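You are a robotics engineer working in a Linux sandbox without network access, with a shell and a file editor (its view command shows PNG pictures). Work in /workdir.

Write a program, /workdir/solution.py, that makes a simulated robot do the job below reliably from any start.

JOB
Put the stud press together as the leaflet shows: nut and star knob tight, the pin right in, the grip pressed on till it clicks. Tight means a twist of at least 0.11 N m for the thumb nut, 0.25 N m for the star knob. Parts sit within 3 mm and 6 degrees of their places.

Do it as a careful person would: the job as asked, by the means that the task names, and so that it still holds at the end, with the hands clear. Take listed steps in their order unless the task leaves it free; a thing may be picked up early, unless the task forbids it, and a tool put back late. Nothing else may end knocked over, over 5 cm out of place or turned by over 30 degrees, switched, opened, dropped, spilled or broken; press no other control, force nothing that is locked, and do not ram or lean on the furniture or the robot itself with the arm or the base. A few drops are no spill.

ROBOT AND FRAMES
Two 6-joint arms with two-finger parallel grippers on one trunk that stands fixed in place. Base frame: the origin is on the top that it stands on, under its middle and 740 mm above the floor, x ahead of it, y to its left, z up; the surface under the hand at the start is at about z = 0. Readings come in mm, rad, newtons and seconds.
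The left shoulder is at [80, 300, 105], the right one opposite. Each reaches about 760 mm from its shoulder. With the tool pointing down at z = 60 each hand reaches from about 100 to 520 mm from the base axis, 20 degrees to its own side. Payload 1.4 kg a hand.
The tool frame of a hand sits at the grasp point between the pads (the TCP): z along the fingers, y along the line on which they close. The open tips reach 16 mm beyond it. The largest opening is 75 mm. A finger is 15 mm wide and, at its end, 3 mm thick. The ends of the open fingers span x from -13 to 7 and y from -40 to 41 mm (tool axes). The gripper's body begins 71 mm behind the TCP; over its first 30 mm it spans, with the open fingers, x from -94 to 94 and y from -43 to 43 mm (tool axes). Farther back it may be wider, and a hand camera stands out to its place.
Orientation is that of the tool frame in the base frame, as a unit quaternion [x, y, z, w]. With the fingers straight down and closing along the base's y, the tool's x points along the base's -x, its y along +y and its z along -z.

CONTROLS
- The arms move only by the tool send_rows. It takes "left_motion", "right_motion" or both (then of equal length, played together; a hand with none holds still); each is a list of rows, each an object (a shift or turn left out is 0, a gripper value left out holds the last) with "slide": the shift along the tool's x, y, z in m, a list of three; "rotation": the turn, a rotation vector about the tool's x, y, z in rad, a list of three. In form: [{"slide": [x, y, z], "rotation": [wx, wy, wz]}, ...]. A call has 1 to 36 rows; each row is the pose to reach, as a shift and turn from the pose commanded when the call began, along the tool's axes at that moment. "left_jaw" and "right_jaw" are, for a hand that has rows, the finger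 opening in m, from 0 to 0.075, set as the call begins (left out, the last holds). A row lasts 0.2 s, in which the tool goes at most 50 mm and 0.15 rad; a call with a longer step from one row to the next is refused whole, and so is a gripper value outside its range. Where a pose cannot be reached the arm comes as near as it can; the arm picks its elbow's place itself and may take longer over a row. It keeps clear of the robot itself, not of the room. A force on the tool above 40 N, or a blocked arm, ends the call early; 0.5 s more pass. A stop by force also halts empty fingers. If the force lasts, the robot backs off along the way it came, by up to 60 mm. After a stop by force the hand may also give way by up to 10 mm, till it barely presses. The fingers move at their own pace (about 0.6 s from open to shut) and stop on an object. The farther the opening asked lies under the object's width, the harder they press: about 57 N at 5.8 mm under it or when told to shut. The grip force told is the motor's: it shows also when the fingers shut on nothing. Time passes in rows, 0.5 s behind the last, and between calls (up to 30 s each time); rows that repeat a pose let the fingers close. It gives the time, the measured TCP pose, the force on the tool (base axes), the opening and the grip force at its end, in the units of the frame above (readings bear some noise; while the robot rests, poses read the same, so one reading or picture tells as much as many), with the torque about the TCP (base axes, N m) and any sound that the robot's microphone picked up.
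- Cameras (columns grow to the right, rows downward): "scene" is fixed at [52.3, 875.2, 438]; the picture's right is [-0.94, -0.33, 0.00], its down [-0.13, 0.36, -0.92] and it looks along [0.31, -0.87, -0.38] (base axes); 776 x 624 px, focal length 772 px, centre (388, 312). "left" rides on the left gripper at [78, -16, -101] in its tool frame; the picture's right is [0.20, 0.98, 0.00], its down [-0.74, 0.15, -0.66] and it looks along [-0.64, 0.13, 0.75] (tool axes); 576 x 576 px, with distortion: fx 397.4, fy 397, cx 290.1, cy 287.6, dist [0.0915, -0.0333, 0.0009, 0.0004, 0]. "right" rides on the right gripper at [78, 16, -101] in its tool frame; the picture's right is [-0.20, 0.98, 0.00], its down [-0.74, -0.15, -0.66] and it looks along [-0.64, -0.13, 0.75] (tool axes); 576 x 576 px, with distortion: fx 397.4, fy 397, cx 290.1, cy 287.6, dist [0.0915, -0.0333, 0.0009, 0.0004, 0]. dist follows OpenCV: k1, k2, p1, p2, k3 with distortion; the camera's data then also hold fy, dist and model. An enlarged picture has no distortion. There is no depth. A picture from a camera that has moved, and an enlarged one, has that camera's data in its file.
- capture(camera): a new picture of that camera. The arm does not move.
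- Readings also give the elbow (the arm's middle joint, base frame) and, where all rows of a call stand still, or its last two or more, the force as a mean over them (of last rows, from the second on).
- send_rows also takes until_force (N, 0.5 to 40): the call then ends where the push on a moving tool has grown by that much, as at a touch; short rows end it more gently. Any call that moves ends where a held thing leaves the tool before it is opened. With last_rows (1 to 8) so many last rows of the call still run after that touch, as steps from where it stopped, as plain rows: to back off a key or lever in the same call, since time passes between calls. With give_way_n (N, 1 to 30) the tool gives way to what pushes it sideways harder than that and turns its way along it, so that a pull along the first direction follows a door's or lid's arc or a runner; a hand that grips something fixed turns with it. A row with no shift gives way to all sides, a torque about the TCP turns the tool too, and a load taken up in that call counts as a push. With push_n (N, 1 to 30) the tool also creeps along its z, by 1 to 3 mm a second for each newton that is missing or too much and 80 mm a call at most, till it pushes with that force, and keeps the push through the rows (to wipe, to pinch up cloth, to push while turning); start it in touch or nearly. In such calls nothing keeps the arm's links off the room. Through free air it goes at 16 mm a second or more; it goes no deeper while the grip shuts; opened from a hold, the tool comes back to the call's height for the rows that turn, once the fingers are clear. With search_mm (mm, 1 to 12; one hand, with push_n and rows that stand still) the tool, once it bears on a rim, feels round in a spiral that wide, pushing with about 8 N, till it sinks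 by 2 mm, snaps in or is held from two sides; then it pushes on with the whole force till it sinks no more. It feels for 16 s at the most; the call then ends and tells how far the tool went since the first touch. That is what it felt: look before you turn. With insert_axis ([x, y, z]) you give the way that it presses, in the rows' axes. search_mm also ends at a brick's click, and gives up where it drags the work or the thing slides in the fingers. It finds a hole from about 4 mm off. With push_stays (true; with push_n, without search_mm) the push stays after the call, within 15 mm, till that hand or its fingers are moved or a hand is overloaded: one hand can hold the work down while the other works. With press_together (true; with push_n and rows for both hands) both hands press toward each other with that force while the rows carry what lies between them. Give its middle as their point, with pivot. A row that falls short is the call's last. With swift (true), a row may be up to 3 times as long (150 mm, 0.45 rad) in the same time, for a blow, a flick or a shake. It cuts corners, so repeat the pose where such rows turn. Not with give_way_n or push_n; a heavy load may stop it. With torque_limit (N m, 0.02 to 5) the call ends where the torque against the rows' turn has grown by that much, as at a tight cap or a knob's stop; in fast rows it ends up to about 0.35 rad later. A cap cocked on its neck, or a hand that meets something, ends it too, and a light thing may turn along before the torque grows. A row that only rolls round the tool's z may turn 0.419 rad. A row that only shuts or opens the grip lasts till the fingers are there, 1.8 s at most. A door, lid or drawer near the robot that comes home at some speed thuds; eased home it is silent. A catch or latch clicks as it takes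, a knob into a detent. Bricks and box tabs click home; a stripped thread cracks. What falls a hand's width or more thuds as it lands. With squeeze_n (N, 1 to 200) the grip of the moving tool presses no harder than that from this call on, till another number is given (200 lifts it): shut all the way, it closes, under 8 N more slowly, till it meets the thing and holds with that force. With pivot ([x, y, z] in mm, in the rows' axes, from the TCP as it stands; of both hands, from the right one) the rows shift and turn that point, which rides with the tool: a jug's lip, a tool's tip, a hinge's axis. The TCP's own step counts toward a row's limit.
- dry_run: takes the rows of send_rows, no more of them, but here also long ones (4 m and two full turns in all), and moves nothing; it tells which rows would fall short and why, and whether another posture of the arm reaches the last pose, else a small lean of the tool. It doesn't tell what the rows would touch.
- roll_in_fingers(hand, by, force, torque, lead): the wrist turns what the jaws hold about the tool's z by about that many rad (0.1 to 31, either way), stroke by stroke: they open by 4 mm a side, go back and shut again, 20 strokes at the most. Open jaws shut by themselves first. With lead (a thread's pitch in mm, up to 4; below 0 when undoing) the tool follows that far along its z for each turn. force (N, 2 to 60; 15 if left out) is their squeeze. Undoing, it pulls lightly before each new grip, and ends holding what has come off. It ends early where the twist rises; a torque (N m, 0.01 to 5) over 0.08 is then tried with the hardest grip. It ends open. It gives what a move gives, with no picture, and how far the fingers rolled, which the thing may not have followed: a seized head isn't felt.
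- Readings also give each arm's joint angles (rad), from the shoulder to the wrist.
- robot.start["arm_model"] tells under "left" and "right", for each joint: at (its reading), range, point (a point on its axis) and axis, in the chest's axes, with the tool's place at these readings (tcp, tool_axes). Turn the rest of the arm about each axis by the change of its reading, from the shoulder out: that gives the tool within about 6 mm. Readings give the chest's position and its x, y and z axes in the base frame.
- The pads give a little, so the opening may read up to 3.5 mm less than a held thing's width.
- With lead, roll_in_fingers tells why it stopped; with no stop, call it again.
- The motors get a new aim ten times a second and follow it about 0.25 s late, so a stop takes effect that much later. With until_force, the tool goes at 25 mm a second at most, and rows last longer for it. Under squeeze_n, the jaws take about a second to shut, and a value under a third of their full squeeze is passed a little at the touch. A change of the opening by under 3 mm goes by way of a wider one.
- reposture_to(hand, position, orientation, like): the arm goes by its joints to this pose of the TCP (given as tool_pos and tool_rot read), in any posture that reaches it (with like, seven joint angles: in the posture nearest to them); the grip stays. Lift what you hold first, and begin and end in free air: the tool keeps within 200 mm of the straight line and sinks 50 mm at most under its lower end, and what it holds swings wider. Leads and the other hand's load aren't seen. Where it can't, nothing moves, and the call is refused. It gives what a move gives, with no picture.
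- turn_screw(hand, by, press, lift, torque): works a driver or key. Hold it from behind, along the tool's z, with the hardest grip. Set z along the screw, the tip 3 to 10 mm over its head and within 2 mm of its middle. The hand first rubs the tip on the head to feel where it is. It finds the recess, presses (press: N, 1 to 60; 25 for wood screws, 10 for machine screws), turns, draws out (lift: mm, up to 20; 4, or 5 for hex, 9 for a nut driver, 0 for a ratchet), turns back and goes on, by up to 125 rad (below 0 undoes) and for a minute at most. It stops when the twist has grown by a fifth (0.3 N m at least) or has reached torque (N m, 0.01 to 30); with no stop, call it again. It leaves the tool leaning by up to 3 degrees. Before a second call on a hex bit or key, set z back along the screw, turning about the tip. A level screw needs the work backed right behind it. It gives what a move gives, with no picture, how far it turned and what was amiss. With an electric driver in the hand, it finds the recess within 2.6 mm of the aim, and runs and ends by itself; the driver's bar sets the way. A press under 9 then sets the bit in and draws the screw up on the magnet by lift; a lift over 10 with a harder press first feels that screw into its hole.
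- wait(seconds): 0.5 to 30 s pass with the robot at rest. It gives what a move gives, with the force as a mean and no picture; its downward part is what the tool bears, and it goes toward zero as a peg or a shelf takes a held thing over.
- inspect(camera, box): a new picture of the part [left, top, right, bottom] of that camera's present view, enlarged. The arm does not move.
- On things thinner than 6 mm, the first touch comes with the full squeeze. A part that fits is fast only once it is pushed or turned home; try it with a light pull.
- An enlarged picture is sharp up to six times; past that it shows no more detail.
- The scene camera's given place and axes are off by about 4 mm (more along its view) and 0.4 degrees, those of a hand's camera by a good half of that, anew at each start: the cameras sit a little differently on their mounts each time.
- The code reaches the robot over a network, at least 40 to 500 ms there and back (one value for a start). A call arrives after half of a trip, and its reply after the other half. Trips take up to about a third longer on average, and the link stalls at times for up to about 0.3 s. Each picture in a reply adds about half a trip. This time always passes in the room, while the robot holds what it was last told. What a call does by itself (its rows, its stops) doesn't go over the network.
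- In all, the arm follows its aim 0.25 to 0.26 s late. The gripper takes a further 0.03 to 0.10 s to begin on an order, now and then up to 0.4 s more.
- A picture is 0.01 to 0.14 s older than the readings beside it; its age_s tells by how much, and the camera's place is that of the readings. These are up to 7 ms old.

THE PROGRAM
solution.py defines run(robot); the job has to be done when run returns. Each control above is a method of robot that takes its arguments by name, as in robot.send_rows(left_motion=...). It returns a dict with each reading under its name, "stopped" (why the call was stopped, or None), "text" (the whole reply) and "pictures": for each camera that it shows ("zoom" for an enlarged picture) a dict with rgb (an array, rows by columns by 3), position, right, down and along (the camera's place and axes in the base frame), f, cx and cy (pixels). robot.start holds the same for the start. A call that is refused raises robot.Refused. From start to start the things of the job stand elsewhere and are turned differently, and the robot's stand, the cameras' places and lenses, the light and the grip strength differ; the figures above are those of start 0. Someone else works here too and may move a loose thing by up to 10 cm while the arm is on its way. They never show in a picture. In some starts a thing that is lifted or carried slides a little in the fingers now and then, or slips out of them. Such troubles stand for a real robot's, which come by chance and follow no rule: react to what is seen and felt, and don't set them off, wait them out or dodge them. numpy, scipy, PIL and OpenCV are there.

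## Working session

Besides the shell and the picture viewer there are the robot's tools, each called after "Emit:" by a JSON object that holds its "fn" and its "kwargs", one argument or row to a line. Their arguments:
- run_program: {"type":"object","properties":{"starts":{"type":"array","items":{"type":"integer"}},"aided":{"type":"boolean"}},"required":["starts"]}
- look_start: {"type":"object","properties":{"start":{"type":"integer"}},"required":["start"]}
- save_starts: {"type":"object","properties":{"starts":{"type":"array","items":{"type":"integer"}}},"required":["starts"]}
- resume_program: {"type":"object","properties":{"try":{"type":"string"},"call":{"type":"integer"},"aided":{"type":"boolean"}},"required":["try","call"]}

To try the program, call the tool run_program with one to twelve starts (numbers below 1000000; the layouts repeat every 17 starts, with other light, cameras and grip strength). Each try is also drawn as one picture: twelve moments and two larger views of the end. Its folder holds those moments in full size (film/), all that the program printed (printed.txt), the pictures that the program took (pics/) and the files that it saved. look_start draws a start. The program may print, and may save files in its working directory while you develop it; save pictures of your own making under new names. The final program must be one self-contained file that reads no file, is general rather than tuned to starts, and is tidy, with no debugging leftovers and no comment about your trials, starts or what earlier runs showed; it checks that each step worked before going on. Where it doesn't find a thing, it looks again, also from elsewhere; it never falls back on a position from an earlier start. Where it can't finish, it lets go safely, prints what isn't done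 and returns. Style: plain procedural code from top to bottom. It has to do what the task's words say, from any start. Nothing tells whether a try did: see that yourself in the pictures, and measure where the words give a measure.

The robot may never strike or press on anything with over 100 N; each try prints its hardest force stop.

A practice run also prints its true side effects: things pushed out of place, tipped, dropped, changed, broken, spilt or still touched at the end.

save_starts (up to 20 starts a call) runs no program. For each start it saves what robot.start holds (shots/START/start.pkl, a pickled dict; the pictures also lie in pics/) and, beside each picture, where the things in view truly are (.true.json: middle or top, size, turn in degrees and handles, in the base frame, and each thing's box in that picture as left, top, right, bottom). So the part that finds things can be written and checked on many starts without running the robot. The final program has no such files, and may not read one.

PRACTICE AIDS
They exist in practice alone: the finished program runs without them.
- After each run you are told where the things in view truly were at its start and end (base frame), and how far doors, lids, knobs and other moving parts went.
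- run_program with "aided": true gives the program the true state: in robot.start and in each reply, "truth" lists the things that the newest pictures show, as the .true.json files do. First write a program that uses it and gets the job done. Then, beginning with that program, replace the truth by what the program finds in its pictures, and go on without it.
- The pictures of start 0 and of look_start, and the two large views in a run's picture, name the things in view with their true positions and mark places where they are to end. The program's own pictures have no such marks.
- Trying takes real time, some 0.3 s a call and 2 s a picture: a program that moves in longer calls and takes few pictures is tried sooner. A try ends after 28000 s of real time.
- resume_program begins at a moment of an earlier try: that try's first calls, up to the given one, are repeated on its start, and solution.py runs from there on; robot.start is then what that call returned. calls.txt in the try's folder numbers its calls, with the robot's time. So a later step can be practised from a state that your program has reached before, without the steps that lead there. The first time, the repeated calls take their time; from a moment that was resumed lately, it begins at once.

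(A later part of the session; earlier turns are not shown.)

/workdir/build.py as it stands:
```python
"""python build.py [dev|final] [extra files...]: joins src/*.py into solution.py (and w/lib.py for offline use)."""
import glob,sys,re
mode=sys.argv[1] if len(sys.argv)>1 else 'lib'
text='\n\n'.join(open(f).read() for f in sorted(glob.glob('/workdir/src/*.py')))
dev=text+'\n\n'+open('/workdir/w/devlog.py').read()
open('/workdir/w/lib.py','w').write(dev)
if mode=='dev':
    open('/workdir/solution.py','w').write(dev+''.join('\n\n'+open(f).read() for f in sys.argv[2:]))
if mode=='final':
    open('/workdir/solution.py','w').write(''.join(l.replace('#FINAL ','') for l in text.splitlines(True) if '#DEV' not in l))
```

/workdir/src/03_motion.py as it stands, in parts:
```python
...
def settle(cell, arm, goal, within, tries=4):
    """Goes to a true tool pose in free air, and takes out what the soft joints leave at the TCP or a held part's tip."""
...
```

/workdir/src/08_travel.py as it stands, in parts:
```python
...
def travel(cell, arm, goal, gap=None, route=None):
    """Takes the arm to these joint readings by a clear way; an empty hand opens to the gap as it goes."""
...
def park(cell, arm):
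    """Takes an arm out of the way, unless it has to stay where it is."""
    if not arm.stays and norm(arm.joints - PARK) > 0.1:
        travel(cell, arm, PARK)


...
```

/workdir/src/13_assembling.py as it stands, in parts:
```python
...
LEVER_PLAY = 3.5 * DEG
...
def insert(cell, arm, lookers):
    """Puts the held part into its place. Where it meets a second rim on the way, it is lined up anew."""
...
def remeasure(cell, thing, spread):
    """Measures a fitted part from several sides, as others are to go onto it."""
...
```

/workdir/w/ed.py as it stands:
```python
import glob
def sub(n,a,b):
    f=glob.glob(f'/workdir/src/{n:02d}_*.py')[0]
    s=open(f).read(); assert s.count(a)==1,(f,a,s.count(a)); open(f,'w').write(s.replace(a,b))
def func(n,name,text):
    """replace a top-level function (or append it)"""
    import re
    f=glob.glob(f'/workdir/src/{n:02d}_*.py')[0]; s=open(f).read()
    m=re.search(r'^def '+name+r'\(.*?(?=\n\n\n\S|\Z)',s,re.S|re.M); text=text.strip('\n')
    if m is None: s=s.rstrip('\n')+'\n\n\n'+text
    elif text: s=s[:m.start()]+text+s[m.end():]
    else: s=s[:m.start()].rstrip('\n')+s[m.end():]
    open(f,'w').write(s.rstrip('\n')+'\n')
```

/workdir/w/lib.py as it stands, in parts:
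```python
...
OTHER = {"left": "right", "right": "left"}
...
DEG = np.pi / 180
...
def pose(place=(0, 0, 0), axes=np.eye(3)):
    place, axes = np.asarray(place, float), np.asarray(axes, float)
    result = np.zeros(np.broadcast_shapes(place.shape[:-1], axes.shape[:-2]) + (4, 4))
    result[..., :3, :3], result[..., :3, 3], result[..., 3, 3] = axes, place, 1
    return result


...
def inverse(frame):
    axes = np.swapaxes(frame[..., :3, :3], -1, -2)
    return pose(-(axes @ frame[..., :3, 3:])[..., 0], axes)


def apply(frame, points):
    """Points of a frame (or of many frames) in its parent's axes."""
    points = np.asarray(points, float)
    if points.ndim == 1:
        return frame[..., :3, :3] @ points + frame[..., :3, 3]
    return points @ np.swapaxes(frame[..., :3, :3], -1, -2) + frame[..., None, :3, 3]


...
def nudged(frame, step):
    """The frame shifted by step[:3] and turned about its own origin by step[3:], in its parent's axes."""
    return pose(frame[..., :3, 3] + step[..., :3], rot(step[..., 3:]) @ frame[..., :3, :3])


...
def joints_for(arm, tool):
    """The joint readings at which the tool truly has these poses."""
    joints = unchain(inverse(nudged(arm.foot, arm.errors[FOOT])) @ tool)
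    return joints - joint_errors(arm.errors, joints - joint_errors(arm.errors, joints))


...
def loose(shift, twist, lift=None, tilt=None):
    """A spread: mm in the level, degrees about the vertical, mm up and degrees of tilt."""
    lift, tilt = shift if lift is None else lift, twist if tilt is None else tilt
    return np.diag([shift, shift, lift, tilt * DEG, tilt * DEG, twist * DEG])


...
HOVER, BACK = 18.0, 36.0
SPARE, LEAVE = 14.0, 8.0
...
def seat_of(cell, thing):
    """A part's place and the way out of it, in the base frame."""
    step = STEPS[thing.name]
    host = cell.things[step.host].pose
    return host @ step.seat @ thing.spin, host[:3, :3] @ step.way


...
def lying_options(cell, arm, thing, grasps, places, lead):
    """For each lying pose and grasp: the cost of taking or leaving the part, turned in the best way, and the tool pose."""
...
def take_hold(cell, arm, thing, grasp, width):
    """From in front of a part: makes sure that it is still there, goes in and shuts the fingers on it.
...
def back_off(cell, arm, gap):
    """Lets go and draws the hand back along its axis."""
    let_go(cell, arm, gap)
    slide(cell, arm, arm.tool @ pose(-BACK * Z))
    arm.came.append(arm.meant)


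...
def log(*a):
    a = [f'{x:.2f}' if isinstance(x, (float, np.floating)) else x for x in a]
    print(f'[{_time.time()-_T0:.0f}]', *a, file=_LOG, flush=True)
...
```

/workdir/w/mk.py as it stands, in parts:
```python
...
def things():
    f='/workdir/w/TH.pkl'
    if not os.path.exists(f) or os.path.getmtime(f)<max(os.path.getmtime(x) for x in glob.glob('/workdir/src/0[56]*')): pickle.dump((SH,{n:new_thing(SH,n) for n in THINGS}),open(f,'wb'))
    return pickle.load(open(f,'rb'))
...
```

```bash
cd /workdir && cat > /tmp/e.py <<'EOF'
import sys; sys.path.insert(0,'/workdir/w')
from ed import *
func(13,'set_straight','''def lead_by_grip(cell, arm, tool, width, angles):
    """Takes hold of the fitted grip and leads the lever to these angles from the press's middle plane, one by one."""
    base, lever, grip = [cell.things[name] for name in ("base", "lever", "grip")]
    park(cell, cell.arms[OTHER[arm.name]])
    travel(cell, arm, joints_for(arm, tool @ pose(-BACK * Z)), width + SPARE)
    on_lever = inverse(lever.pose) @ take_hold(cell, arm, grip, inverse(tool) @ grip.pose, width) @ inverse(arm.grasp)
    for angle in angles:
        askew, _, _, aside = (inverse(base.pose) @ lever.pose)[1]
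        lever.pose = nudged(lever.pose, np.r_[-aside * base.pose[:3, 1], 0, 0, angle - askew])
        settle(cell, arm, lever.pose @ on_lever, 0.6, 3)
        log('   led', arm.force)  #DEV
    back_off(cell, arm, width + SPARE)


def set_straight(cell):
    """Head and lever have some play from side to side. If one stands askew, leads it back by the grip and says so."""
    base, head, lever, grip = [cell.things[name] for name in ("base", "head", "lever", "grip")]
    remeasure(cell, head, loose(1, 2, 0.2, 0.1))
    remeasure(cell, lever, loose(0.5, 3))
    grip.pose = seat_of(cell, grip)[0]
    askew, aside = base.pose[:3, 1] @ head.pose[:3, 0], apply(inverse(base.pose) @ grip.pose, 40 * Z)[1]
    angles = [-np.sign(askew) * LEVER_PLAY, 0.0] if abs(askew) > 1.2 * DEG else [0.0] if abs(aside) > 1.8 else []
    arm, costs, tools = min(((arm, *lying_options(cell, arm, grip, grip.grasps, grip.pose[None], 3 * Z))
                             for arm in cell.arms.values()), key=lambda option: option[1].min())
    log('  straight', askew / DEG, aside, angles, arm.name, costs.min())  #DEV
    if not angles or np.isinf(costs.min()):
        return False
    lead_by_grip(cell, arm, tools[0, costs.argmin()], grip.grasps.widths[costs.argmin()], angles)
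    return True
''')
EOF
python3 /tmp/e.py && sed -n 400,455p src/13_assembling.py && cat src/03_motion.py src/08_travel.py
```

```text
    press_in(cell, pin, 1.2)
    pin.fitted = True


def lead_by_grip(cell, arm, tool, width, angles):
    """Takes hold of the fitted grip and leads the lever to these angles from the press's middle plane, one by one."""
    base, lever, grip = [cell.things[name] for name in ("base", "lever", "grip")]
    park(cell, cell.arms[OTHER[arm.name]])
    travel(cell, arm, joints_for(arm, tool @ pose(-BACK * Z)), width + SPARE)
    on_lever = inverse(lever.pose) @ take_hold(cell, arm, grip, inverse(tool) @ grip.pose, width) @ inverse(arm.grasp)
    for angle in angles:
        askew, _, _, aside = (inverse(base.pose) @ lever.pose)[1]
        lever.pose = nudged(lever.pose, np.r_[-aside * base.pose[:3, 1], 0, 0, angle - askew])
        settle(cell, arm, lever.pose @ on_lever, 0.6, 3)
        log('   led', arm.force)  #DEV
    back_off(cell, arm, width + SPARE)


def set_straight(cell):
    """Head and lever have some play from side to side. If one stands askew, leads it back by the grip and says so."""
    base, head, lever, grip = [cell.things[name] for name in ("base", "head", "lever", "grip")]
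    remeasure(cell, head, loose(1, 2, 0.2, 0.1))
    remeasure(cell, lever, loose(0.5, 3))
    grip.pose = seat_of(cell, grip)[0]
    askew, aside = base.pose[:3, 1] @ head.pose[:3, 0], apply(inverse(base.pose) @ grip.pose, 40 * Z)[1]
    angles = [-np.sign(askew) * LEVER_PLAY, 0.0] if abs(askew) > 1.2 * DEG else [0.0] if abs(aside) > 1.8 else []
    arm, costs, tools = min(((arm, *lying_options(cell, arm, grip, grip.grasps, grip.pose[None], 3 * Z))
                             for arm in cell.arms.values()), key=lambda option: option[1].min())
    log('  straight', askew / DEG, aside, angles, arm.name, costs.min())  #DEV
    if not angles or np.isinf(costs.min()):
        return False
    lead_by_grip(cell, arm, tools[0, costs.argmin()], grip.grasps.widths[costs.argmin()], angles)
    return True


def fit_grip(cell, grip):
    """Slides the grip onto the lever and presses it on till it clicks.

    Then sees to it that the pin has not worked its way out and that all stands straight.
    """
    remeasure(cell, cell.things["lever"], loose(0.5, 3))
    if not in_place(cell, grip, 25.0):
        arm = fetch_and_insert(cell, grip)[0]
        back_off(cell, arm, arm.width + LEAVE)
        if cell.clicked:
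            grip.pose = seat_of(cell, grip)[0]
    snapshot(cell, 'grip on')  #DEV
    for last in (False, False, True):
        press_in(cell, grip, 2.5)
        press_in(cell, cell.things["pin"], 1.2)
        if last or not set_straight(cell):
            break
    grip.fitted = True
# ---------------------------------------------------------------- moving

RUN_UP = np.array([0.6, 1.0, 1.0, 0.8, 0.7, 0.7]) * DEG


def told_pose(arm, joints):
    """The tool pose that the robot reads, and is to be told, at these joint readings."""
    return arm.foot @ chain(joints)[0]


def load_lead(arm, joints):
    """How far the command has to lead for the soft joints to bear what the hand holds."""
    return yielding(joints, apply(arm.grasp, arm.holds.shape.middle), arm.holds.weight * Z) if arm.holds else 0


def send(cell, arm, aims, jaw=None, **options):
    """Rows through these told poses, in as many calls as it takes. Tells whether a torque limit ended them.

    Any other stop is trouble, and so is a lost part.
    """
    if jaw is not None:
        options[arm.name + "_jaw"] = float(np.clip(jaw, 0, 75)) / 1000
    for first in range(0, len(aims), 36):
        steps = inverse(arm.aim) @ np.array(aims[first:first + 36])
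        rows = [{"slide": (step[:3, 3] / 1000).tolist(), "rotation": rotvec(step).tolist()} for step in steps]
        reply = take_readings(cell, cell.robot.send_rows(**{arm.name + "_motion": rows}, **options))
        arm.aim = last = np.array(aims[first + len(rows) - 1])
        heard = reply["text"].partition("heard:")[2].partition("\n")[0]
        cell.clicked = "snap" in heard or "click" in heard or cell.clicked and "pop" not in heard
        if reply["stopped"] or "out of reach" in reply["text"]:
            log('STOP', arm.name, reply["stopped"], arm.force, reply["text"][-200:] if not reply["stopped"] else '')  #DEV
            arm.aim, arm.meant = told_pose(arm, arm.motors + load_lead(arm, arm.motors)), arm.joints
        record(arm)  #DEV
        for each in cell.arms.values():
            if each.holds and each.gap < 0.1 * each.width:
                lost, each.holds, each.stays = each.holds, None, False
                lost.pose, lost.fitted = None, False
                raise Trouble(f"the {lost.name} slipped out of the fingers")
        if reply["stopped"] and "torque_limit" in options and norm(arm.force) < 20:
            return "left the tool" not in reply["stopped"]
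        if reply["stopped"] or "leant on" in reply["text"] or norm((arm.aim - last)[:3, 3]) > 10:
            arm.trim = np.zeros(6)
            if "would meet" in reply["text"]:
                arm.balked = np.r_[arm.balked, [arm.joints]]
            raise Trouble(f"the {arm.name} arm fell short: {reply['stopped'] or 'it can go no farther'}")
    return False


def line(start, goal, pace):
    """Poses along the straight way, so many mm a row at the most."""
    step = difference(goal, start)
    count = int(max(norm(step[:3]) / pace, norm(step[3:]) / min(0.12, pace / 60))) + 1
    return nudged(start, np.outer(np.arange(1, count + 1) / count, step))


def trace(cell, arm, joints, push=np.zeros(3), **options):
    """Goes through these joint readings, a row each, bearing the load and pushing with it or with the fingertips."""
    lead = arm.trim + yielding(joints, arm.grasp[:3, 3] if arm.holds else 12 * Z, push) + load_lead(arm, joints)
    aims, arm.meant = told_pose(arm, np.clip(joints + lead, JOINT_LOW, JOINT_HIGH)), joints[-1]
    arm.joints = [arm.joints, *joints[abs(joints[:, 0] - joints[-1, 0]) > 0.45 * DEG]][-1]
    return send(cell, arm, [*line(arm.aim, aims[0], 6.0), *aims[1:], aims[-1], aims[-1]], **options)


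def recentre(arm):
    """In free air an empty hand's command lies where the tool is read to be; mends the bookkeeping where it has drifted."""
    off = difference(told_pose(arm, arm.motors), arm.aim)
    share = np.repeat([1 if norm(off[:3]) > 4 else 0.2, 1 if norm(off[3:]) > 1.5 * DEG else 0.15], 3)
    arm.aim = nudged(arm.aim, off * share)


def swing(cell, arm, goal, **options):
    """Takes all joints to these readings together, starting and ending gently."""
    joints, arm.trim = np.linspace(arm.joints, goal, 400), np.zeros(6)
    way = told_pose(arm, joints)
    strides, pace = inverse(way[:-1]) @ way[1:], 25.0 if arm.holds else 38.0
    effort = np.r_[0, np.cumsum(np.maximum(norm(strides[:, :3, 3]) / pace, norm(rotvec(strides)) / 0.12))]
    count = int(effort[-1]) + 3
    speed = np.minimum(1, np.minimum(np.arange(1, count + 1), np.arange(count, 0, -1)) / 3)
    marks = np.searchsorted(effort, np.cumsum(speed)[:-1] / speed.sum() * effort[-1])
    trace(cell, arm, joints[[*marks, -1, -1]], **options)
    if not arm.holds and norm(arm.force) < 6:
        recentre(arm)


def slide(cell, arm, goal, pace=6.0, **options):
    """Goes straight to a true tool pose."""
    trace(cell, arm, joints_for(arm, line(true_chain(arm, arm.meant)[0], goal, pace)), **options)


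def run_up(arm, goal, way):
    """Rows of joint offsets that come in along the way with every joint in motion, so that friction and play repeat."""
    here = joints_for(arm, goal)
    rate = joints_for(arm, shifted(goal, way)) - here
    extra = np.sign(rate) * np.maximum(RUN_UP - abs(10 * rate), 0)
    dip = max(((goal - true_chain(arm, here + extra)[0]) @ arm.grasp)[:3, 3] @ way, 0)
    far = rate * (10 + dip)
    return np.array([far, far, far + extra, far + extra, *np.outer([10, 7.5, 5, 2.5, 0], rate)])


def settle(cell, arm, goal, within, tries=4):
    """Goes to a true tool pose in free air, and takes out what the soft joints leave at the TCP or a held part's tip."""
    tip = arm.grasp if arm.holds else np.eye(4)
    for _ in range(tries):
        slide(cell, arm, goal)
        miss = difference(goal @ tip, arm.tool @ tip)
        log('    settle', miss[:3], miss[3:] / DEG)  #DEV
        if norm(miss[:3]) < within and norm(miss[3:]) < (0.5 + within) * DEG:
            break
        correct(arm, goal, 0.8)


def correct(arm, goal, share):
    """Lets the command lead by a share of what the tool misses a pose by. Friction alone never calls for much."""
    arm.trim = arm.trim + share * (joints_for(arm, goal) - arm.joints)
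    if np.any(abs(arm.trim) > [0.04, 0.05, 0.05, 0.12, 0.12, 0.12]):
        arm.trim = np.zeros(6)
        raise Trouble(f"something is in the {arm.name} hand's way")


def jaws(cell, arm, opening, squeeze=200.0):
    """Sets the fingers and waits till they are there."""
    send(cell, arm, [arm.aim] * (6 if opening == 0 else 3), opening, squeeze_n=float(squeeze))


def let_go(cell, arm, gap):
    """Takes the strain off the hand and opens the fingers."""
    arm.holds, arm.stays, arm.trim = None, False, np.zeros(6)
    trace(cell, arm, arm.motors[None])
    jaws(cell, arm, gap)
# ---------------------------------------------------------------- keeping clear of things

JOINT_LEVER = np.array([400, 400, 300, 220, 170, 90])
MOST_DROOP = 40.0


def placed_balls(frames, balls):
    centres = apply(frames, balls[:, :3])
    return np.concatenate([centres, np.broadcast_to(balls[:, 3:], centres.shape[:-1] + (1,))], axis=-1)


def hand_pieces(cell, arm, tool, gap):
    """The hand as (shape, pose): its two fingers, its body and its camera."""
    half = np.multiply.outer(gap, Y / 2)
    return [(cell.shapes["finger"], tool @ pose(half)), (cell.shapes["thumb"], tool @ pose(-half)),
            (cell.shapes["palm"], tool), (cell.shapes["camera"], tool @ arm.mount)]


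def arm_balls(cell, arm, joints, gap, load=None):
    """Balls that cover the forearm, the wrist, the hand and its load, (shape, grasp), for each row of joints."""
    tool, points = true_chain(arm, joints)
    pieces = hand_pieces(cell, arm, tool, gap) + ([(load[0], tool @ load[1])] if load else [])
    elbow, wrist, centre = points[:, 1], points[:, 2], points[:, 3]
    outward = (tool[:, :3, :3] @ rot(-joints[:, 5:] * Z))[:, :, 0]
    links = [(elbow + (wrist - elbow) * share, 58 - 12 * share) for share in np.linspace(0, 1, 7)]
    links += [(centre - 35 * outward, 40), (centre - 62 * outward, 42), ((centre + wrist) / 2 - 45 * outward, 48)]
    links = np.stack([np.c_[place, np.full(len(joints), radius)] for place, radius in links], axis=1)
    return np.concatenate([placed_balls(frames, shape.balls) for shape, frames in pieces] + [links], axis=1)


def load_of(arm):
    return (arm.holds.shape, arm.grasp) if arm.holds else None


def standing_things(cell, without=()):
    """The things whose places are known and that no hand holds."""
    without = [*without, *(arm.holds.name for arm in cell.arms.values() if arm.holds)]
    return [thing for thing in cell.things.values() if thing.pose is not None and thing.name not in without]


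def new_space(points, balls, walls):
    """Points, balls and the planes of walls to keep clear of, the balls sorted by size."""
    sizes = np.digitize(balls[:, 3], [5, 12, 22, 32, 43, 50, 60])
    return Record(tree=cKDTree(points), planes=np.r_[[(0, 0, -1, 0)], walls],
                  balls=[(balls[sizes == size, 3].max(), cKDTree(balls[sizes == size, :3])) for size in np.unique(sizes)])


def stand_balls(cell, arm):
    """Balls that cover the robot's mast, the arms' feet and the plates under them."""
    balls = [(0, 0, z, np.interp(z, [30, 70, 100, 430, 500], [58, 40, 30, 30, 59])) for z in range(0, 800, 20)]
    for each in cell.arms.values():
        balls += [(*apply(each.foot, [0, 0, z]), 58 if each is arm else 78) for z in (20, 60, 100)]
        balls += [(*apply(each.foot, [x, y, 28]), 42) for x in (-20, 18) for y in range(-80, 81, 20)]
    return balls


def surroundings(cell, arm, without=(), alone=False, postures=()):
    """What an arm has to keep clear of; alone, the other arm is taken to be parked unless it has to stay."""
    points = np.concatenate([cell.clutter] + [apply(thing.pose, thing.shape.skin) for thing in standing_things(cell, without)])
    other = cell.arms[OTHER[arm.name]]
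    joints = PARK if alone and not other.stays else other.joints
    load = load_of(other) if other.holds and other.holds.name not in without else None
    balls = arm_balls(cell, other, np.array([joints, *other.booked, *postures]), other.gap, load)
    return new_space(points, np.r_[balls.reshape(-1, 4), stand_balls(cell, arm)], cell.walls)


def ball_clearance(space, balls, reach=22.0):
    """For each row of balls, how far they all are from the bench and the surroundings, up to the reach."""
    radii = balls[0, :, 3]
    result = np.full(len(balls), reach)
    for plane in space.planes:
        result = np.minimum(result, -(balls[..., :3] @ plane[:3] + plane[3] + radii).max(axis=1))
    for low, high in ((20, 60), (8, 20), (0, 8)):
        rows, columns = np.nonzero((result > -8)[:, None] & (radii > low) & (radii <= high))
        away = space.tree.query(balls[rows, columns, :3], distance_upper_bound=high + reach)[0]
        for radius, tree in space.balls:
            away = np.minimum(away, tree.query(balls[rows, columns, :3], distance_upper_bound=radius + high + reach)[0] - radius)
        np.minimum.at(result, rows, away - radii[columns])
    return result


def clearance(cell, space, arm, joints, gap, load=None):
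    """For each row of joints, how far the arm is from the surroundings, and its hand from its own upper arm.

    The wrist also has to keep away from the turret's axis, where the turret would swing round, and the arm from
    postures at which the robot has balked.
    """
    joints = np.atleast_2d(joints)
    balls, points = arm_balls(cell, arm, joints, gap, load), true_chain(arm, joints)[1]
    upper, ways = unit(points[:, 1:2] - points[:, :1]), balls[:, :-10, :3] - points[:, :1]
    ways = ways - upper * np.clip(np.sum(ways * upper, axis=-1, keepdims=True), 0, UPPER_ARM)
    wrist_out = chain(joints * (np.arange(6) > 0))[1][:, 3, 0]
    from_balked = cdist(joints * JOINT_LEVER, arm.balked * JOINT_LEVER).min(axis=1, initial=np.inf)
    return np.min([ball_clearance(space, balls), (norm(ways) - balls[:, :-10, 3]).min(axis=1) - 50,
                   wrist_out - 26, 0.3 * from_balked - 20], axis=0)


def find_route(cell, arm, goal, gap):
    """Joint readings to go through to the goal, with room to spare wherever its ends allow; None if there are none.

    A tree of clear ways is grown from each end till the two meet.
    """
    space, load, weight = surroundings(cell, arm), load_of(arm), arm.holds.weight if arm.holds else 0.0
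    ends = np.array([arm.joints, goal])
    at_ends, places = clearance(cell, space, arm, ends, gap, load), true_chain(arm, ends)[0][:, :3, 3]

    def grow(tree, target, margin):
        path = tree[np.argmin(norm(([path[-1] for path in tree] - target) * JOINT_LEVER))]
        way = np.linspace(path[-1], target, int(norm((target - path[-1]) * JOINT_LEVER) / 11) + 3)
        gone = cdist(true_chain(arm, way)[0][:, :3, 3], places)
        wanted = np.minimum((at_ends - 1.5 + 0.12 * np.maximum(gone - 15, 0)).min(axis=1), margin)
        free = (clearance(cell, space, arm, way, gap, load) > wanted) & (droop(way, weight) < max(MOST_DROOP, *droop(ends, weight)) + 4)
        tree.append([*path, target if free.all() else way[int(0.8 * free.argmin())]])
        return free.all()

    trees = [[ends[0]]], [[ends[1]]]
    for count, scatter, margin in ((40, 0.6, 18), (100, 1.2, 15), (200, 1.6, 11), (400, 1.6, 7)):
        vias = ends[0] + (ends[1] - ends[0]) * np.clip(RANDOM.uniform(-0.5, 1.5, (count, 1)), 0, 1)
        vias += scatter * RANDOM.uniform(0.1, 1, (count, 1)) * RANDOM.normal(
            [0, -0.3, -0.1, 0.1, 0, 0], [0.15, 0.25, 0.3, 0.3, 0.3, 0.5], (count, 6))
        for k, via in enumerate([ends[0], *np.clip(vias, JOINT_LOW + 0.03, JOINT_HIGH - 0.03)]):
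            one, two = trees[k % 2], trees[1 - k % 2]
            grow(one, via, margin)
            if grow(two, one[-1][-1], margin):
                stops, route, at = trees[0][-1] + trees[1][-1][-2::-1], [], 0
                while at < len(stops) - 1:
                    at = next(to for to in range(len(stops) - 1, at, -1) if to == at + 1 or grow([[stops[at]]], stops[to], 16))
                    route.append(stops[at])
                return route
    return None


def travel(cell, arm, goal, gap=None, route=None):
    """Takes the arm to these joint readings by a clear way; an empty hand opens to the gap as it goes."""
    route = find_route(cell, arm, goal, max(arm.gap, gap or 0)) if route is None else route
    if route is None:
        raise Trouble(f"the {arm.name} arm has no clear way")
    for corner in route:
        swing(cell, arm, corner, jaw=None if gap is None or abs(gap - arm.gap) < 1.5 else gap)
        arm.came.append(corner)


def park(cell, arm):
    """Takes an arm out of the way, unless it has to stay where it is."""
    if not arm.stays and norm(arm.joints - PARK) > 0.1:
        travel(cell, arm, PARK)


def retreat(cell, arm):
    """Takes an arm back to where it last stood in free air; an empty hand opens a little first."""
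    free = true_chain(arm, arm.came[-1])[0]
    if not arm.stays and norm((free - arm.tool)[:3, 3]) > 5:
        if not arm.holds:
            let_go(cell, arm, arm.gap + 7)
        if norm((free - arm.tool)[:3, 3]) < 130:
            slide(cell, arm, free)
        else:
            swing(cell, arm, arm.came[-1])
```

```bash
cd /workdir && cat w/plan.py && python3 build.py dev w/plan.py && python3 build.py lib && (cd w && timeout 500 python3 mock.py 4 2>&1 | tail -8)
```

```text
PLAN=['base',*STEPS]
PATIENCE=4
The press is put together.
LAYOUT 4 unfitted [] calls 480 pics 189 t 1585 cpu 108
```

Emit:
{"fn": "run_program", "kwargs": {
  "starts": [69,70,71,72,73,74,75,76]
}}

```text
start 69: the program ran to its end; ended at 2120 s after 873 calls; force stops 0; side effects: none; picture: runs/025_start69/film.png
truly, at the start (base frame, mm): lower die middle [317.0, 334.0, 37.0], turned -75.0 degrees; edge guide middle [227.0, 226.0, 10.0], turned -9.0 degrees; press head middle [421.0, -53.0, 48.0], turned -105.0 degrees; return spring middle [205.0, 138.0, 13.0], turned 139.0 degrees; press ram middle [328.0, 290.0, 58.0], turned -75.0 degrees; press lever middle [214.0, -104.0, 16.0], turned 19.0 degrees; pivot pin middle [402.0, 242.0, 22.0], turned -22.0 degrees; thumb nut middle [177.0, 306.0, 12.0], turned -177.0 degrees; star knob middle [260.0, 131.0, 13.0], turned 177.0 degrees; lever grip middle [265.0, -76.0, 23.0], turned 19.0 degrees; parts block middle [328.0, 290.0, 18.0], turned -75.0 degrees; lever rest middle [237.0, -86.0, 9.0], turned -71.0 degrees; press leaflet middle [576.0, -41.0, 133.0], turned -92.0 degrees; figure four type middle [375.0, 625.0, 24.0], turned 90.0 degrees; type stick middle [375.0, 625.0, 9.0], turned -90.0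 degrees; letter l type middle [280.0, 625.0, 24.0], turned -90.0 degrees
truly, at the end (base frame, mm): lower die middle [350.0, 52.0, 25.0], turned 23.0 degrees; edge guide middle [351.0, 94.0, 34.0], turned -90.0 degrees; press head middle [350.0, 98.0, 153.0], turned -90.0 degrees; return spring middle [350.0, 53.0, 158.0], turned -129.0 degrees; press ram middle [350.0, 53.0, 125.0], turned -70.0 degrees; press lever middle [350.0, 15.0, 198.0], turned -90.0 degrees; pivot pin middle [346.0, 89.0, 190.0], turned -90.0 degrees; thumb nut middle [350.0, 97.0, 40.0], turned 36.0 degrees; star knob middle [349.0, 139.0, 157.0], turned -126.0 degrees; lever grip middle [350.0, -68.0, 211.0], turned -1.0 degrees; parts block middle [328.0, 289.0, 18.0], turned -75.0 degrees; lever rest middle [238.0, -85.0, 9.0], turned -71.0 degrees; letter l type middle [280.0, 625.0, 24.0], turned -90.0 degrees; type stick middle [280.0, 625.0, 9.0], turned -90.0 degrees; figure four type middle [375.0, 625.0, 24.0], turned 90.0 degrees; type stick middle [375.0, 625.0, 9.0], turned -90.0 degrees
The press is put together.

start 70: the program ran to its end; ended at 2819 s after 1142 calls; force stops 0; side effects: none; picture: runs/025_start70/film.png
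truly, at the start (base frame, mm): lower die middle [372.0, 244.0, 37.0], turned -86.0 degrees; edge guide middle [220.0, -93.0, 10.0], turned -110.0 degrees; press head middle [472.0, 44.0, 48.0], turned 105.0 degrees; return spring middle [298.0, 268.0, 13.0], turned 85.0 degrees; press ram middle [375.0, 199.0, 58.0], turned -86.0 degrees; press lever middle [354.0, -252.0, 16.0], turned 29.0 degrees; pivot pin middle [358.0, 94.0, 29.0], turned 160.0 degrees; thumb nut middle [222.0, 75.0, 12.0], turned -35.0 degrees; star knob middle [293.0, -129.0, 13.0], turned 166.0 degrees; lever grip middle [400.0, -217.0, 23.0], turned 29.0 degrees; lever rest middle [374.0, -231.0, 9.0], turned -61.0 degrees; parts block middle [375.0, 199.0, 18.0], turned -86.0 degrees; type stick middle [375.0, 525.0, 9.0], turned -90.0 degrees; press leaflet middle [626.0, -24.0, 133.0], turned -90.0 degrees
truly, at the end (base frame, mm): lower die middle [350.0, -48.0, 25.0], turned 21.0 degrees; edge guide middle [350.0, -5.0, 34.0], turned -90.0 degrees; press head middle [350.0, -2.0, 153.0], turned -90.0 degrees; return spring middle [350.0, -48.0, 158.0], turned 120.0 degrees; press ram middle [350.0, -47.0, 125.0], turned -76.0 degrees; press lever middle [349.0, -86.0, 198.0], turned -90.0 degrees; pivot pin middle [345.0, -12.0, 190.0], turned -90.0 degrees; thumb nut middle [350.0, -3.0, 40.0], turned -97.0 degrees; star knob middle [348.0, 41.0, 157.0], turned 157.0 degrees; lever grip middle [349.0, -168.0, 211.0], turned -1.0 degrees; lever rest middle [372.0, -232.0, 9.0], turned -61.0 degrees; parts block middle [375.0, 199.0, 18.0], turned -86.0 degrees
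Trouble: the fingers missed the guide
Trouble: the pin slipped out of the fingers
The press is put together.

start 71: the program ran to its end; ended at 2899 s after 1070 calls; force stops 0; side effects: none; picture: runs/025_start71/film.png
truly, at the start (base frame, mm): lower die middle [299.0, 117.0, 37.0], turned -103.0 degrees; edge guide middle [175.0, 147.0, 10.0], turned -109.0 degrees; press head middle [232.0, -164.0, 48.0], turned 107.0 degrees; return spring middle [341.0, 248.0, 13.0], turned 108.0 degrees; press ram middle [289.0, 74.0, 58.0], turned -103.0 degrees; press lever middle [193.0, -389.0, 16.0], turned 28.0 degrees; pivot pin middle [231.0, 48.0, 6.0], turned 63.0 degrees; thumb nut middle [110.0, -110.0, 12.0], turned -19.0 degrees; star knob middle [175.0, 9.0, 13.0], turned 17.0 degrees; lever grip middle [239.0, -353.0, 23.0], turned 28.0 degrees; letter s type middle [325.0, 383.0, 24.0], turned -90.0 degrees; figure four type middle [325.0, 425.0, 24.0], turned 90.0 degrees; type stick middle [325.0, 425.0, 9.0], turned -90.0 degrees; lever rest middle [212.0, -368.0, 9.0], turned -62.0 degrees; parts block middle [289.0, 74.0, 18.0], turned -103.0 degrees; press leaflet middle [552.0, 0.0, 133.0], turned -95.0 degrees
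truly, at the end (base frame, mm): lower die middle [300.0, -148.0, 25.0], turned -75.0 degrees; edge guide middle [300.0, -106.0, 34.0], turned -87.0 degrees; press head middle [300.0, -102.0, 153.0], turned -90.0 degrees; return spring middle [300.0, -147.0, 158.0], turned 133.0 degrees; press ram middle [300.0, -148.0, 125.0], turned -46.0 degrees; press lever middle [301.0, -186.0, 198.0], turned -90.0 degrees; pivot pin middle [296.0, -112.0, 190.0], turned 90.0 degrees; thumb nut middle [300.0, -103.0, 40.0], turned -128.0 degrees; star knob middle [301.0, -59.0, 157.0], turned 50.0 degrees; lever grip middle [301.0, -268.0, 211.0], turned 0.0 degrees; lever rest middle [211.0, -368.0, 9.0], turned -61.0 degrees; letter s type middle [325.0, 383.0, 24.0], turned -90.0 degrees; figure four type middle [325.0, 425.0, 24.0], turned 90.0 degrees; type stick middle [325.0, 425.0, 9.0], turned -90.0 degrees; parts block middle [289.0, 74.0, 18.0], turned -103.0 degrees
Trouble: the left arm fell short: it can go no farther
The press is put together.

start 72: the program ran to its end; ended at 2349 s after 956 calls; force stops 0; side effects: none; picture: runs/025_start72/film.png
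truly, at the start (base frame, mm): lower die middle [340.0, 331.0, 37.0], turned -61.0 degrees; edge guide middle [408.0, 103.0, 10.0], turned 109.0 degrees; press head middle [105.0, -29.0, 48.0], turned 69.0 degrees; return spring middle [419.0, -197.0, 13.0], turned -43.0 degrees; press ram middle [361.0, 292.0, 58.0], turned -61.0 degrees; press lever middle [220.0, -130.0, 16.0], turned 2.0 degrees; pivot pin middle [231.0, 51.0, 22.0], turned 173.0 degrees; star knob middle [178.0, 114.0, 13.0], turned -93.0 degrees; lever grip middle [277.0, -118.0, 23.0], turned 2.0 degrees; parts block middle [361.0, 292.0, 18.0], turned -61.0 degrees; lever rest middle [247.0, -119.0, 9.0], turned -88.0 degrees; press leaflet middle [572.0, -39.0, 133.0], turned -90.0 degrees
truly, at the end (base frame, mm): lower die middle [300.0, 2.0, 25.0], turned 157.0 degrees; edge guide middle [301.0, 44.0, 34.0], turned -90.0 degrees; press head middle [300.0, 48.0, 153.0], turned -90.0 degrees; return spring middle [300.0, 2.0, 158.0], turned 117.0 degrees; press ram middle [299.0, 2.0, 125.0], turned -52.0 degrees; press lever middle [300.0, -36.0, 198.0], turned -91.0 degrees; pivot pin middle [295.0, 38.0, 190.0], turned 90.0 degrees; thumb nut middle [300.0, 47.0, 40.0], turned 19.0 degrees; star knob middle [302.0, 90.0, 157.0], turned -8.0 degrees; lever grip middle [299.0, -118.0, 211.0], turned -5.0 degrees; parts block middle [361.0, 292.0, 18.0], turned -61.0 degrees; lever rest middle [247.0, -119.0, 9.0], turned -88.0 degrees
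The press is put together.

start 73: the program ran to its end; ended at 2451 s after 1021 calls; force stops 0; side effects: none; picture: runs/025_start73/film.png
truly, at the start (base frame, mm): lower die middle [348.0, 278.0, 37.0], turned -82.0 degrees; edge guide middle [176.0, 95.0, 10.0], turned 106.0 degrees; press head middle [236.0, -43.0, 48.0], turned -42.0 degrees; return spring middle [440.0, 168.0, 13.0], turned 163.0 degrees; press ram middle [355.0, 233.0, 58.0], turned -82.0 degrees; press lever middle [354.0, -230.0, 16.0], turned 9.0 degrees; pivot pin middle [434.0, 68.0, 22.0], turned -97.0 degrees; thumb nut middle [276.0, 190.0, 12.0], turned -17.0 degrees; star knob middle [268.0, 118.0, 13.0], turned -107.0 degrees; lever grip middle [409.0, -212.0, 23.0], turned 9.0 degrees; parts block middle [355.0, 233.0, 18.0], turned -82.0 degrees; lever rest middle [380.0, -216.0, 9.0], turned -81.0 degrees; figure four type middle [375.0, 525.0, 24.0], turned 90.0 degrees; type stick middle [375.0, 525.0, 9.0], turned -90.0 degrees; type stick middle [280.0, 525.0, 9.0], turned -90.0 degrees; letter t type middle [375.0, 567.0, 24.0], turned -90.0 degrees
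truly, at the end (base frame, mm): lower die middle [350.0, -48.0, 25.0], turned 73.0 degrees; edge guide middle [350.0, -6.0, 34.0], turned -92.0 degrees; press head middle [351.0, -2.0, 153.0], turned -89.0 degrees; return spring middle [352.0, -48.0, 158.0], turned -137.0 degrees; press ram middle [352.0, -48.0, 125.0], turned -85.0 degrees; press lever middle [351.0, -86.0, 197.0], turned -87.0 degrees; pivot pin middle [347.0, -12.0, 189.0], turned -89.0 degrees; thumb nut middle [350.0, -3.0, 40.0], turned 20.0 degrees; star knob middle [351.0, 39.0, 158.0], turned -51.0 degrees; lever grip middle [352.0, -168.0, 210.0], turned -5.0 degrees; parts block middle [354.0, 233.0, 18.0], turned -82.0 degrees; lever rest middle [379.0, -216.0, 9.0], turned -81.0 degrees; letter s type middle [375.0, 483.0, 24.0], turned -90.0 degrees; type stick middle [280.0, 525.0, 9.0], turned -90.0 degrees; figure four type middle [375.0, 525.0, 24.0], turned 90.0 degrees; letter z type middle [280.0, 567.0, 24.0], turned -90.0 degrees
Trouble: the spring does not sit right
Trouble: the spring does not sit right
The press is put together.

start 74: the program ran to its end; ended at 2328 s after 996 calls; force stops 0; side effects: none; picture: runs/025_start74/film.png
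truly, at the start (base frame, mm): lower die middle [365.0, 117.0, 37.0], turned -106.0 degrees; edge guide middle [347.0, -102.0, 10.0], turned -33.0 degrees; press head middle [99.0, -133.0, 48.0], turned -17.0 degrees; return spring middle [200.0, 258.0, 13.0], turned -113.0 degrees; press ram middle [353.0, 74.0, 58.0], turned -106.0 degrees; press lever middle [262.0, -284.0, 16.0], turned 33.0 degrees; pivot pin middle [159.0, -17.0, 22.0], turned -2.0 degrees; thumb nut middle [6.0, 122.0, 12.0], turned 99.0 degrees; star knob middle [95.0, -55.0, 13.0], turned 23.0 degrees; lever grip middle [305.0, -245.0, 23.0], turned 33.0 degrees; lever rest middle [279.0, -261.0, 9.0], turned -57.0 degrees; letter s type middle [275.0, 433.0, 24.0], turned -90.0 degrees; figure four type middle [275.0, 475.0, 24.0], turned 90.0 degrees; type stick middle [275.0, 475.0, 9.0], turned -90.0 degrees; parts block middle [353.0, 74.0, 18.0], turned -106.0 degrees; press leaflet middle [523.0, -71.0, 133.0], turned -91.0 degrees
truly, at the end (base frame, mm): lower die middle [250.0, -98.0, 25.0], turned 27.0 degrees; edge guide middle [249.0, -54.0, 34.0], turned -90.0 degrees; press head middle [250.0, -52.0, 153.0], turned -90.0 degrees; return spring middle [249.0, -98.0, 158.0], turned -161.0 degrees; press ram middle [249.0, -97.0, 125.0], turned -150.0 degrees; press lever middle [249.0, -136.0, 198.0], turned -90.0 degrees; pivot pin middle [245.0, -62.0, 190.0], turned 90.0 degrees; thumb nut middle [250.0, -53.0, 40.0], turned -160.0 degrees; star knob middle [249.0, -8.0, 157.0], turned 122.0 degrees; lever grip middle [249.0, -218.0, 211.0], turned -5.0 degrees; lever rest middle [279.0, -262.0, 9.0], turned -57.0 degrees; letter l type middle [180.0, 475.0, 24.0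], turned -90.0 degrees; figure four type middle [275.0, 475.0, 24.0], turned 90.0 degrees; type stick middle [180.0, 475.0, 9.0], turned -90.0 degrees; type stick middle [275.0, 475.0, 9.0], turned -90.0 degrees; letter z type middle [180.0, 517.0, 24.0], turned -90.0 degrees
Trouble: the spring does not sit right
The press is put together.

start 75: the program ran to its end; ended at 3088 s after 1223 calls; force stops 0; side effects: none; picture: runs/025_start75/film.png
truly, at the start (base frame, mm): lower die middle [298.0, 217.0, 37.0], turned -63.0 degrees; edge guide middle [460.0, 62.0, 10.0], turned -72.0 degrees; press head middle [143.0, -199.0, 48.0], turned 86.0 degrees; return spring middle [427.0, -90.0, 13.0], turned -3.0 degrees; press ram middle [318.0, 177.0, 58.0], turned -63.0 degrees; press lever middle [221.0, -293.0, 16.0], turned -9.0 degrees; pivot pin middle [478.0, -39.0, 22.0], turned 102.0 degrees; thumb nut middle [181.0, 152.0, 12.0], turned 34.0 degrees; star knob middle [198.0, -49.0, 13.0], turned -164.0 degrees; lever grip middle [279.0, -292.0, 23.0], turned -9.0 degrees; letter s type middle [375.0, 433.0, 24.0], turned -90.0 degrees; parts block middle [318.0, 177.0, 18.0], turned -63.0 degrees; lever rest middle [249.0, -288.0, 9.0], turned -99.0 degrees; figure four type middle [375.0, 475.0, 24.0], turned 90.0 degrees; type stick middle [375.0, 475.0, 9.0], turned -90.0 degrees; letter l type middle [280.0, 475.0, 24.0], turned -90.0 degrees
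truly, at the end (base frame, mm): lower die middle [350.0, -98.0, 25.0], turned -80.0 degrees; edge guide middle [350.0, -56.0, 34.0], turned -91.0 degrees; press head middle [350.0, -52.0, 153.0], turned -89.0 degrees; return spring middle [351.0, -98.0, 158.0], turned -13.0 degrees; press ram middle [351.0, -98.0, 125.0], turned -82.0 degrees; press lever middle [351.0, -136.0, 197.0], turned -90.0 degrees; pivot pin middle [347.0, -62.0, 190.0], turned 90.0 degrees; thumb nut middle [350.0, -53.0, 40.0], turned -16.0 degrees; star knob middle [351.0, -11.0, 158.0], turned -49.0 degrees; lever grip middle [351.0, -219.0, 210.0], turned -5.0 degrees; lever rest middle [249.0, -288.0, 9.0], turned -99.0 degrees; parts block middle [318.0, 177.0, 18.0], turned -63.0 degrees; letter l type middle [280.0, 475.0, 24.0], turned -90.0 degrees; type stick middle [280.0, 475.0, 9.0], turned -90.0 degrees; figure four type middle [375.0, 475.0, 24.0], turned 90.0 degrees; type stick middle [375.0, 475.0, 9.0], turned -90.0 degrees
Trouble: the guide would not go in
Trouble: the guide would not go in
The press is put together.

start 76: the program ran to its end; ended at 2228 s after 909 calls; force stops 0; side effects: none; picture: runs/025_start76/film.png
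truly, at the start (base frame, mm): lower die middle [425.0, 276.0, 37.0], turned -95.0 degrees; edge guide middle [472.0, 387.0, 10.0], turned -152.0 degrees; press head middle [333.0, -248.0, 48.0], turned 143.0 degrees; return spring middle [228.0, 34.0, 13.0], turned 40.0 degrees; press ram middle [421.0, 231.0, 58.0], turned -95.0 degrees; press lever middle [121.0, -113.0, 16.0], turned 14.0 degrees; pivot pin middle [388.0, 194.0, 28.0], turned -106.0 degrees; thumb nut middle [175.0, 258.0, 12.0], turned -51.0 degrees; star knob middle [190.0, 133.0, 13.0], turned 161.0 degrees; lever grip middle [174.0, -90.0, 23.0], turned 14.0 degrees; parts block middle [421.0, 231.0, 18.0], turned -95.0 degrees; press leaflet middle [577.0, 116.0, 133.0], turned -92.0 degrees; lever rest middle [145.0, -97.0, 9.0], turned -76.0 degrees
truly, at the end (base frame, mm): lower die middle [300.0, 52.0, 25.0], turned -150.0 degrees; edge guide middle [301.0, 94.0, 34.0], turned -90.0 degrees; press head middle [299.0, 98.0, 153.0], turned -91.0 degrees; return spring middle [299.0, 52.0, 158.0], turned 103.0 degrees; press ram middle [298.0, 52.0, 125.0], turned -76.0 degrees; press lever middle [298.0, 15.0, 198.0], turned -90.0 degrees; pivot pin middle [295.0, 89.0, 190.0], turned 89.0 degrees; thumb nut middle [300.0, 97.0, 40.0], turned -162.0 degrees; star knob middle [299.0, 141.0, 157.0], turned 130.0 degrees; lever grip middle [296.0, -68.0, 211.0], turned -2.0 degrees; parts block middle [420.0, 230.0, 18.0], turned -95.0 degrees; lever rest middle [145.0, -98.0, 9.0], turned -76.0 degrees; press leaflet middle [577.0, 116.0, 133.0], turned -92.0 degrees
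Trouble: the grip is not where it was put
Trouble: the grip is not where it was put
The press is put together.
```

```bash
cd /workdir && for s in 69 70 71 72 73 74 75; do echo == $s; grep -a 'straight\| led' runs/025_start$s/log.txt | cut -c1-150; done; X='settle\|anchor' W=150 w/L 025_start76 'SNAP grip on' 'zzzz' | head -90
```

```text
== 69
[1683]   straight 0.25 -0.70 [] right 0.30
== 70
[2180]   straight -0.24 -1.83 [0.0] left 0.62
[2197]    led [-0.99  1.66 -1.65]
[2261]   straight -0.18 -0.98 [] right 0.68
== 71
[2186]   straight -1.27 -8.20 [np.float64(0.061086523819801536), 0.0] right 1.79
[2204]    led [-1.64  0.37  1.78]
[2207]    led [-0.64 -1.81  1.46]
[2356]   straight -0.78 3.87 [0.0] right 1.62
[2375]    led [ 0.04 -0.6   0.27]
[2473]   straight -0.85 -0.57 [] right 1.68
== 72
[1847]   straight -0.20 -2.40 [0.0] left 0.18
[1860]    led [-0.42 -0.15 -0.41]
[1917]   straight -0.22 -1.32 [] left 0.18
== 73
[2031]   straight 0.78 1.52 [] right 0.86
== 74
[1862]   straight 0.16 -2.52 [0.0] left 1.61
[1876]    led [ 0.56 -2.14  3.97]
[1943]   straight 0.12 0.53 [] left 1.76
== 75
[2472]   straight 0.79 1.95 [0.0] right 1.34
[2487]    led [-0.3  -0.79  0.05]
[2545]   straight 0.60 1.06 [] right 1.31
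[1609] SNAP grip on call 854 t 2035.40 cpu 232.71
[1616] lever 0.00 [0. 0. 0. 0. 0. 0.]
[1616] pressed 0.00 [0. 0. 0.] True
[1616] TROUBLE the grip is not where it was put
[1618] SNAP before grip call 859 t 2051.70 cpu 235.19
[1629] again lever 0.75 [0.6 0.63 1.17 4.43 -0.87 -0.18]
[1643] close grip 2 match 0.67 0.00 [-1.11 1.3 0.68 1.36 5.38 -0.01] [285.98 -28.35 207.95]
[1644] SNAP grip on call 871 t 2090.80 cpu 240.13
[1646] lever 0.00 [0. 0. 0. 0. 0. 0.]
[1646] pressed 0.00 [0.95 3.05 0.44] True
[1646] TROUBLE the grip is not where it was put
[1647] SNAP before grip call 874 t 2096.90 cpu 240.71
[1659] again lever 0.73 [0.68 0.48 1.18 4.49 -0.6 -0.23]
[1672] close grip 2 match 0.58 0.00 [3.75 0.97 -4.07 -1.93 4.82 -2.95] [289.73 -27.38 203.87]
[1674] SNAP grip on call 886 t 2136.60 cpu 246.77
[1681] lever 0.79 [0.47 0.9 1.47 -0.35 -1.28 0.17]
[1682] pressed 0.84 [-1.05 0.4 0.21] True
[1693] pressed 0.83 [0. 0.72 0.73] True
[1711] again head 0.49 [0.72 -1.13 -0.29 0.21 0.27 -0.67]
[1731] again lever 0.73 [0.5 0.57 1.46 3.72 -0.32 -0.23]
[1733] straight -0.67 -1.44 [] left 0.18
```

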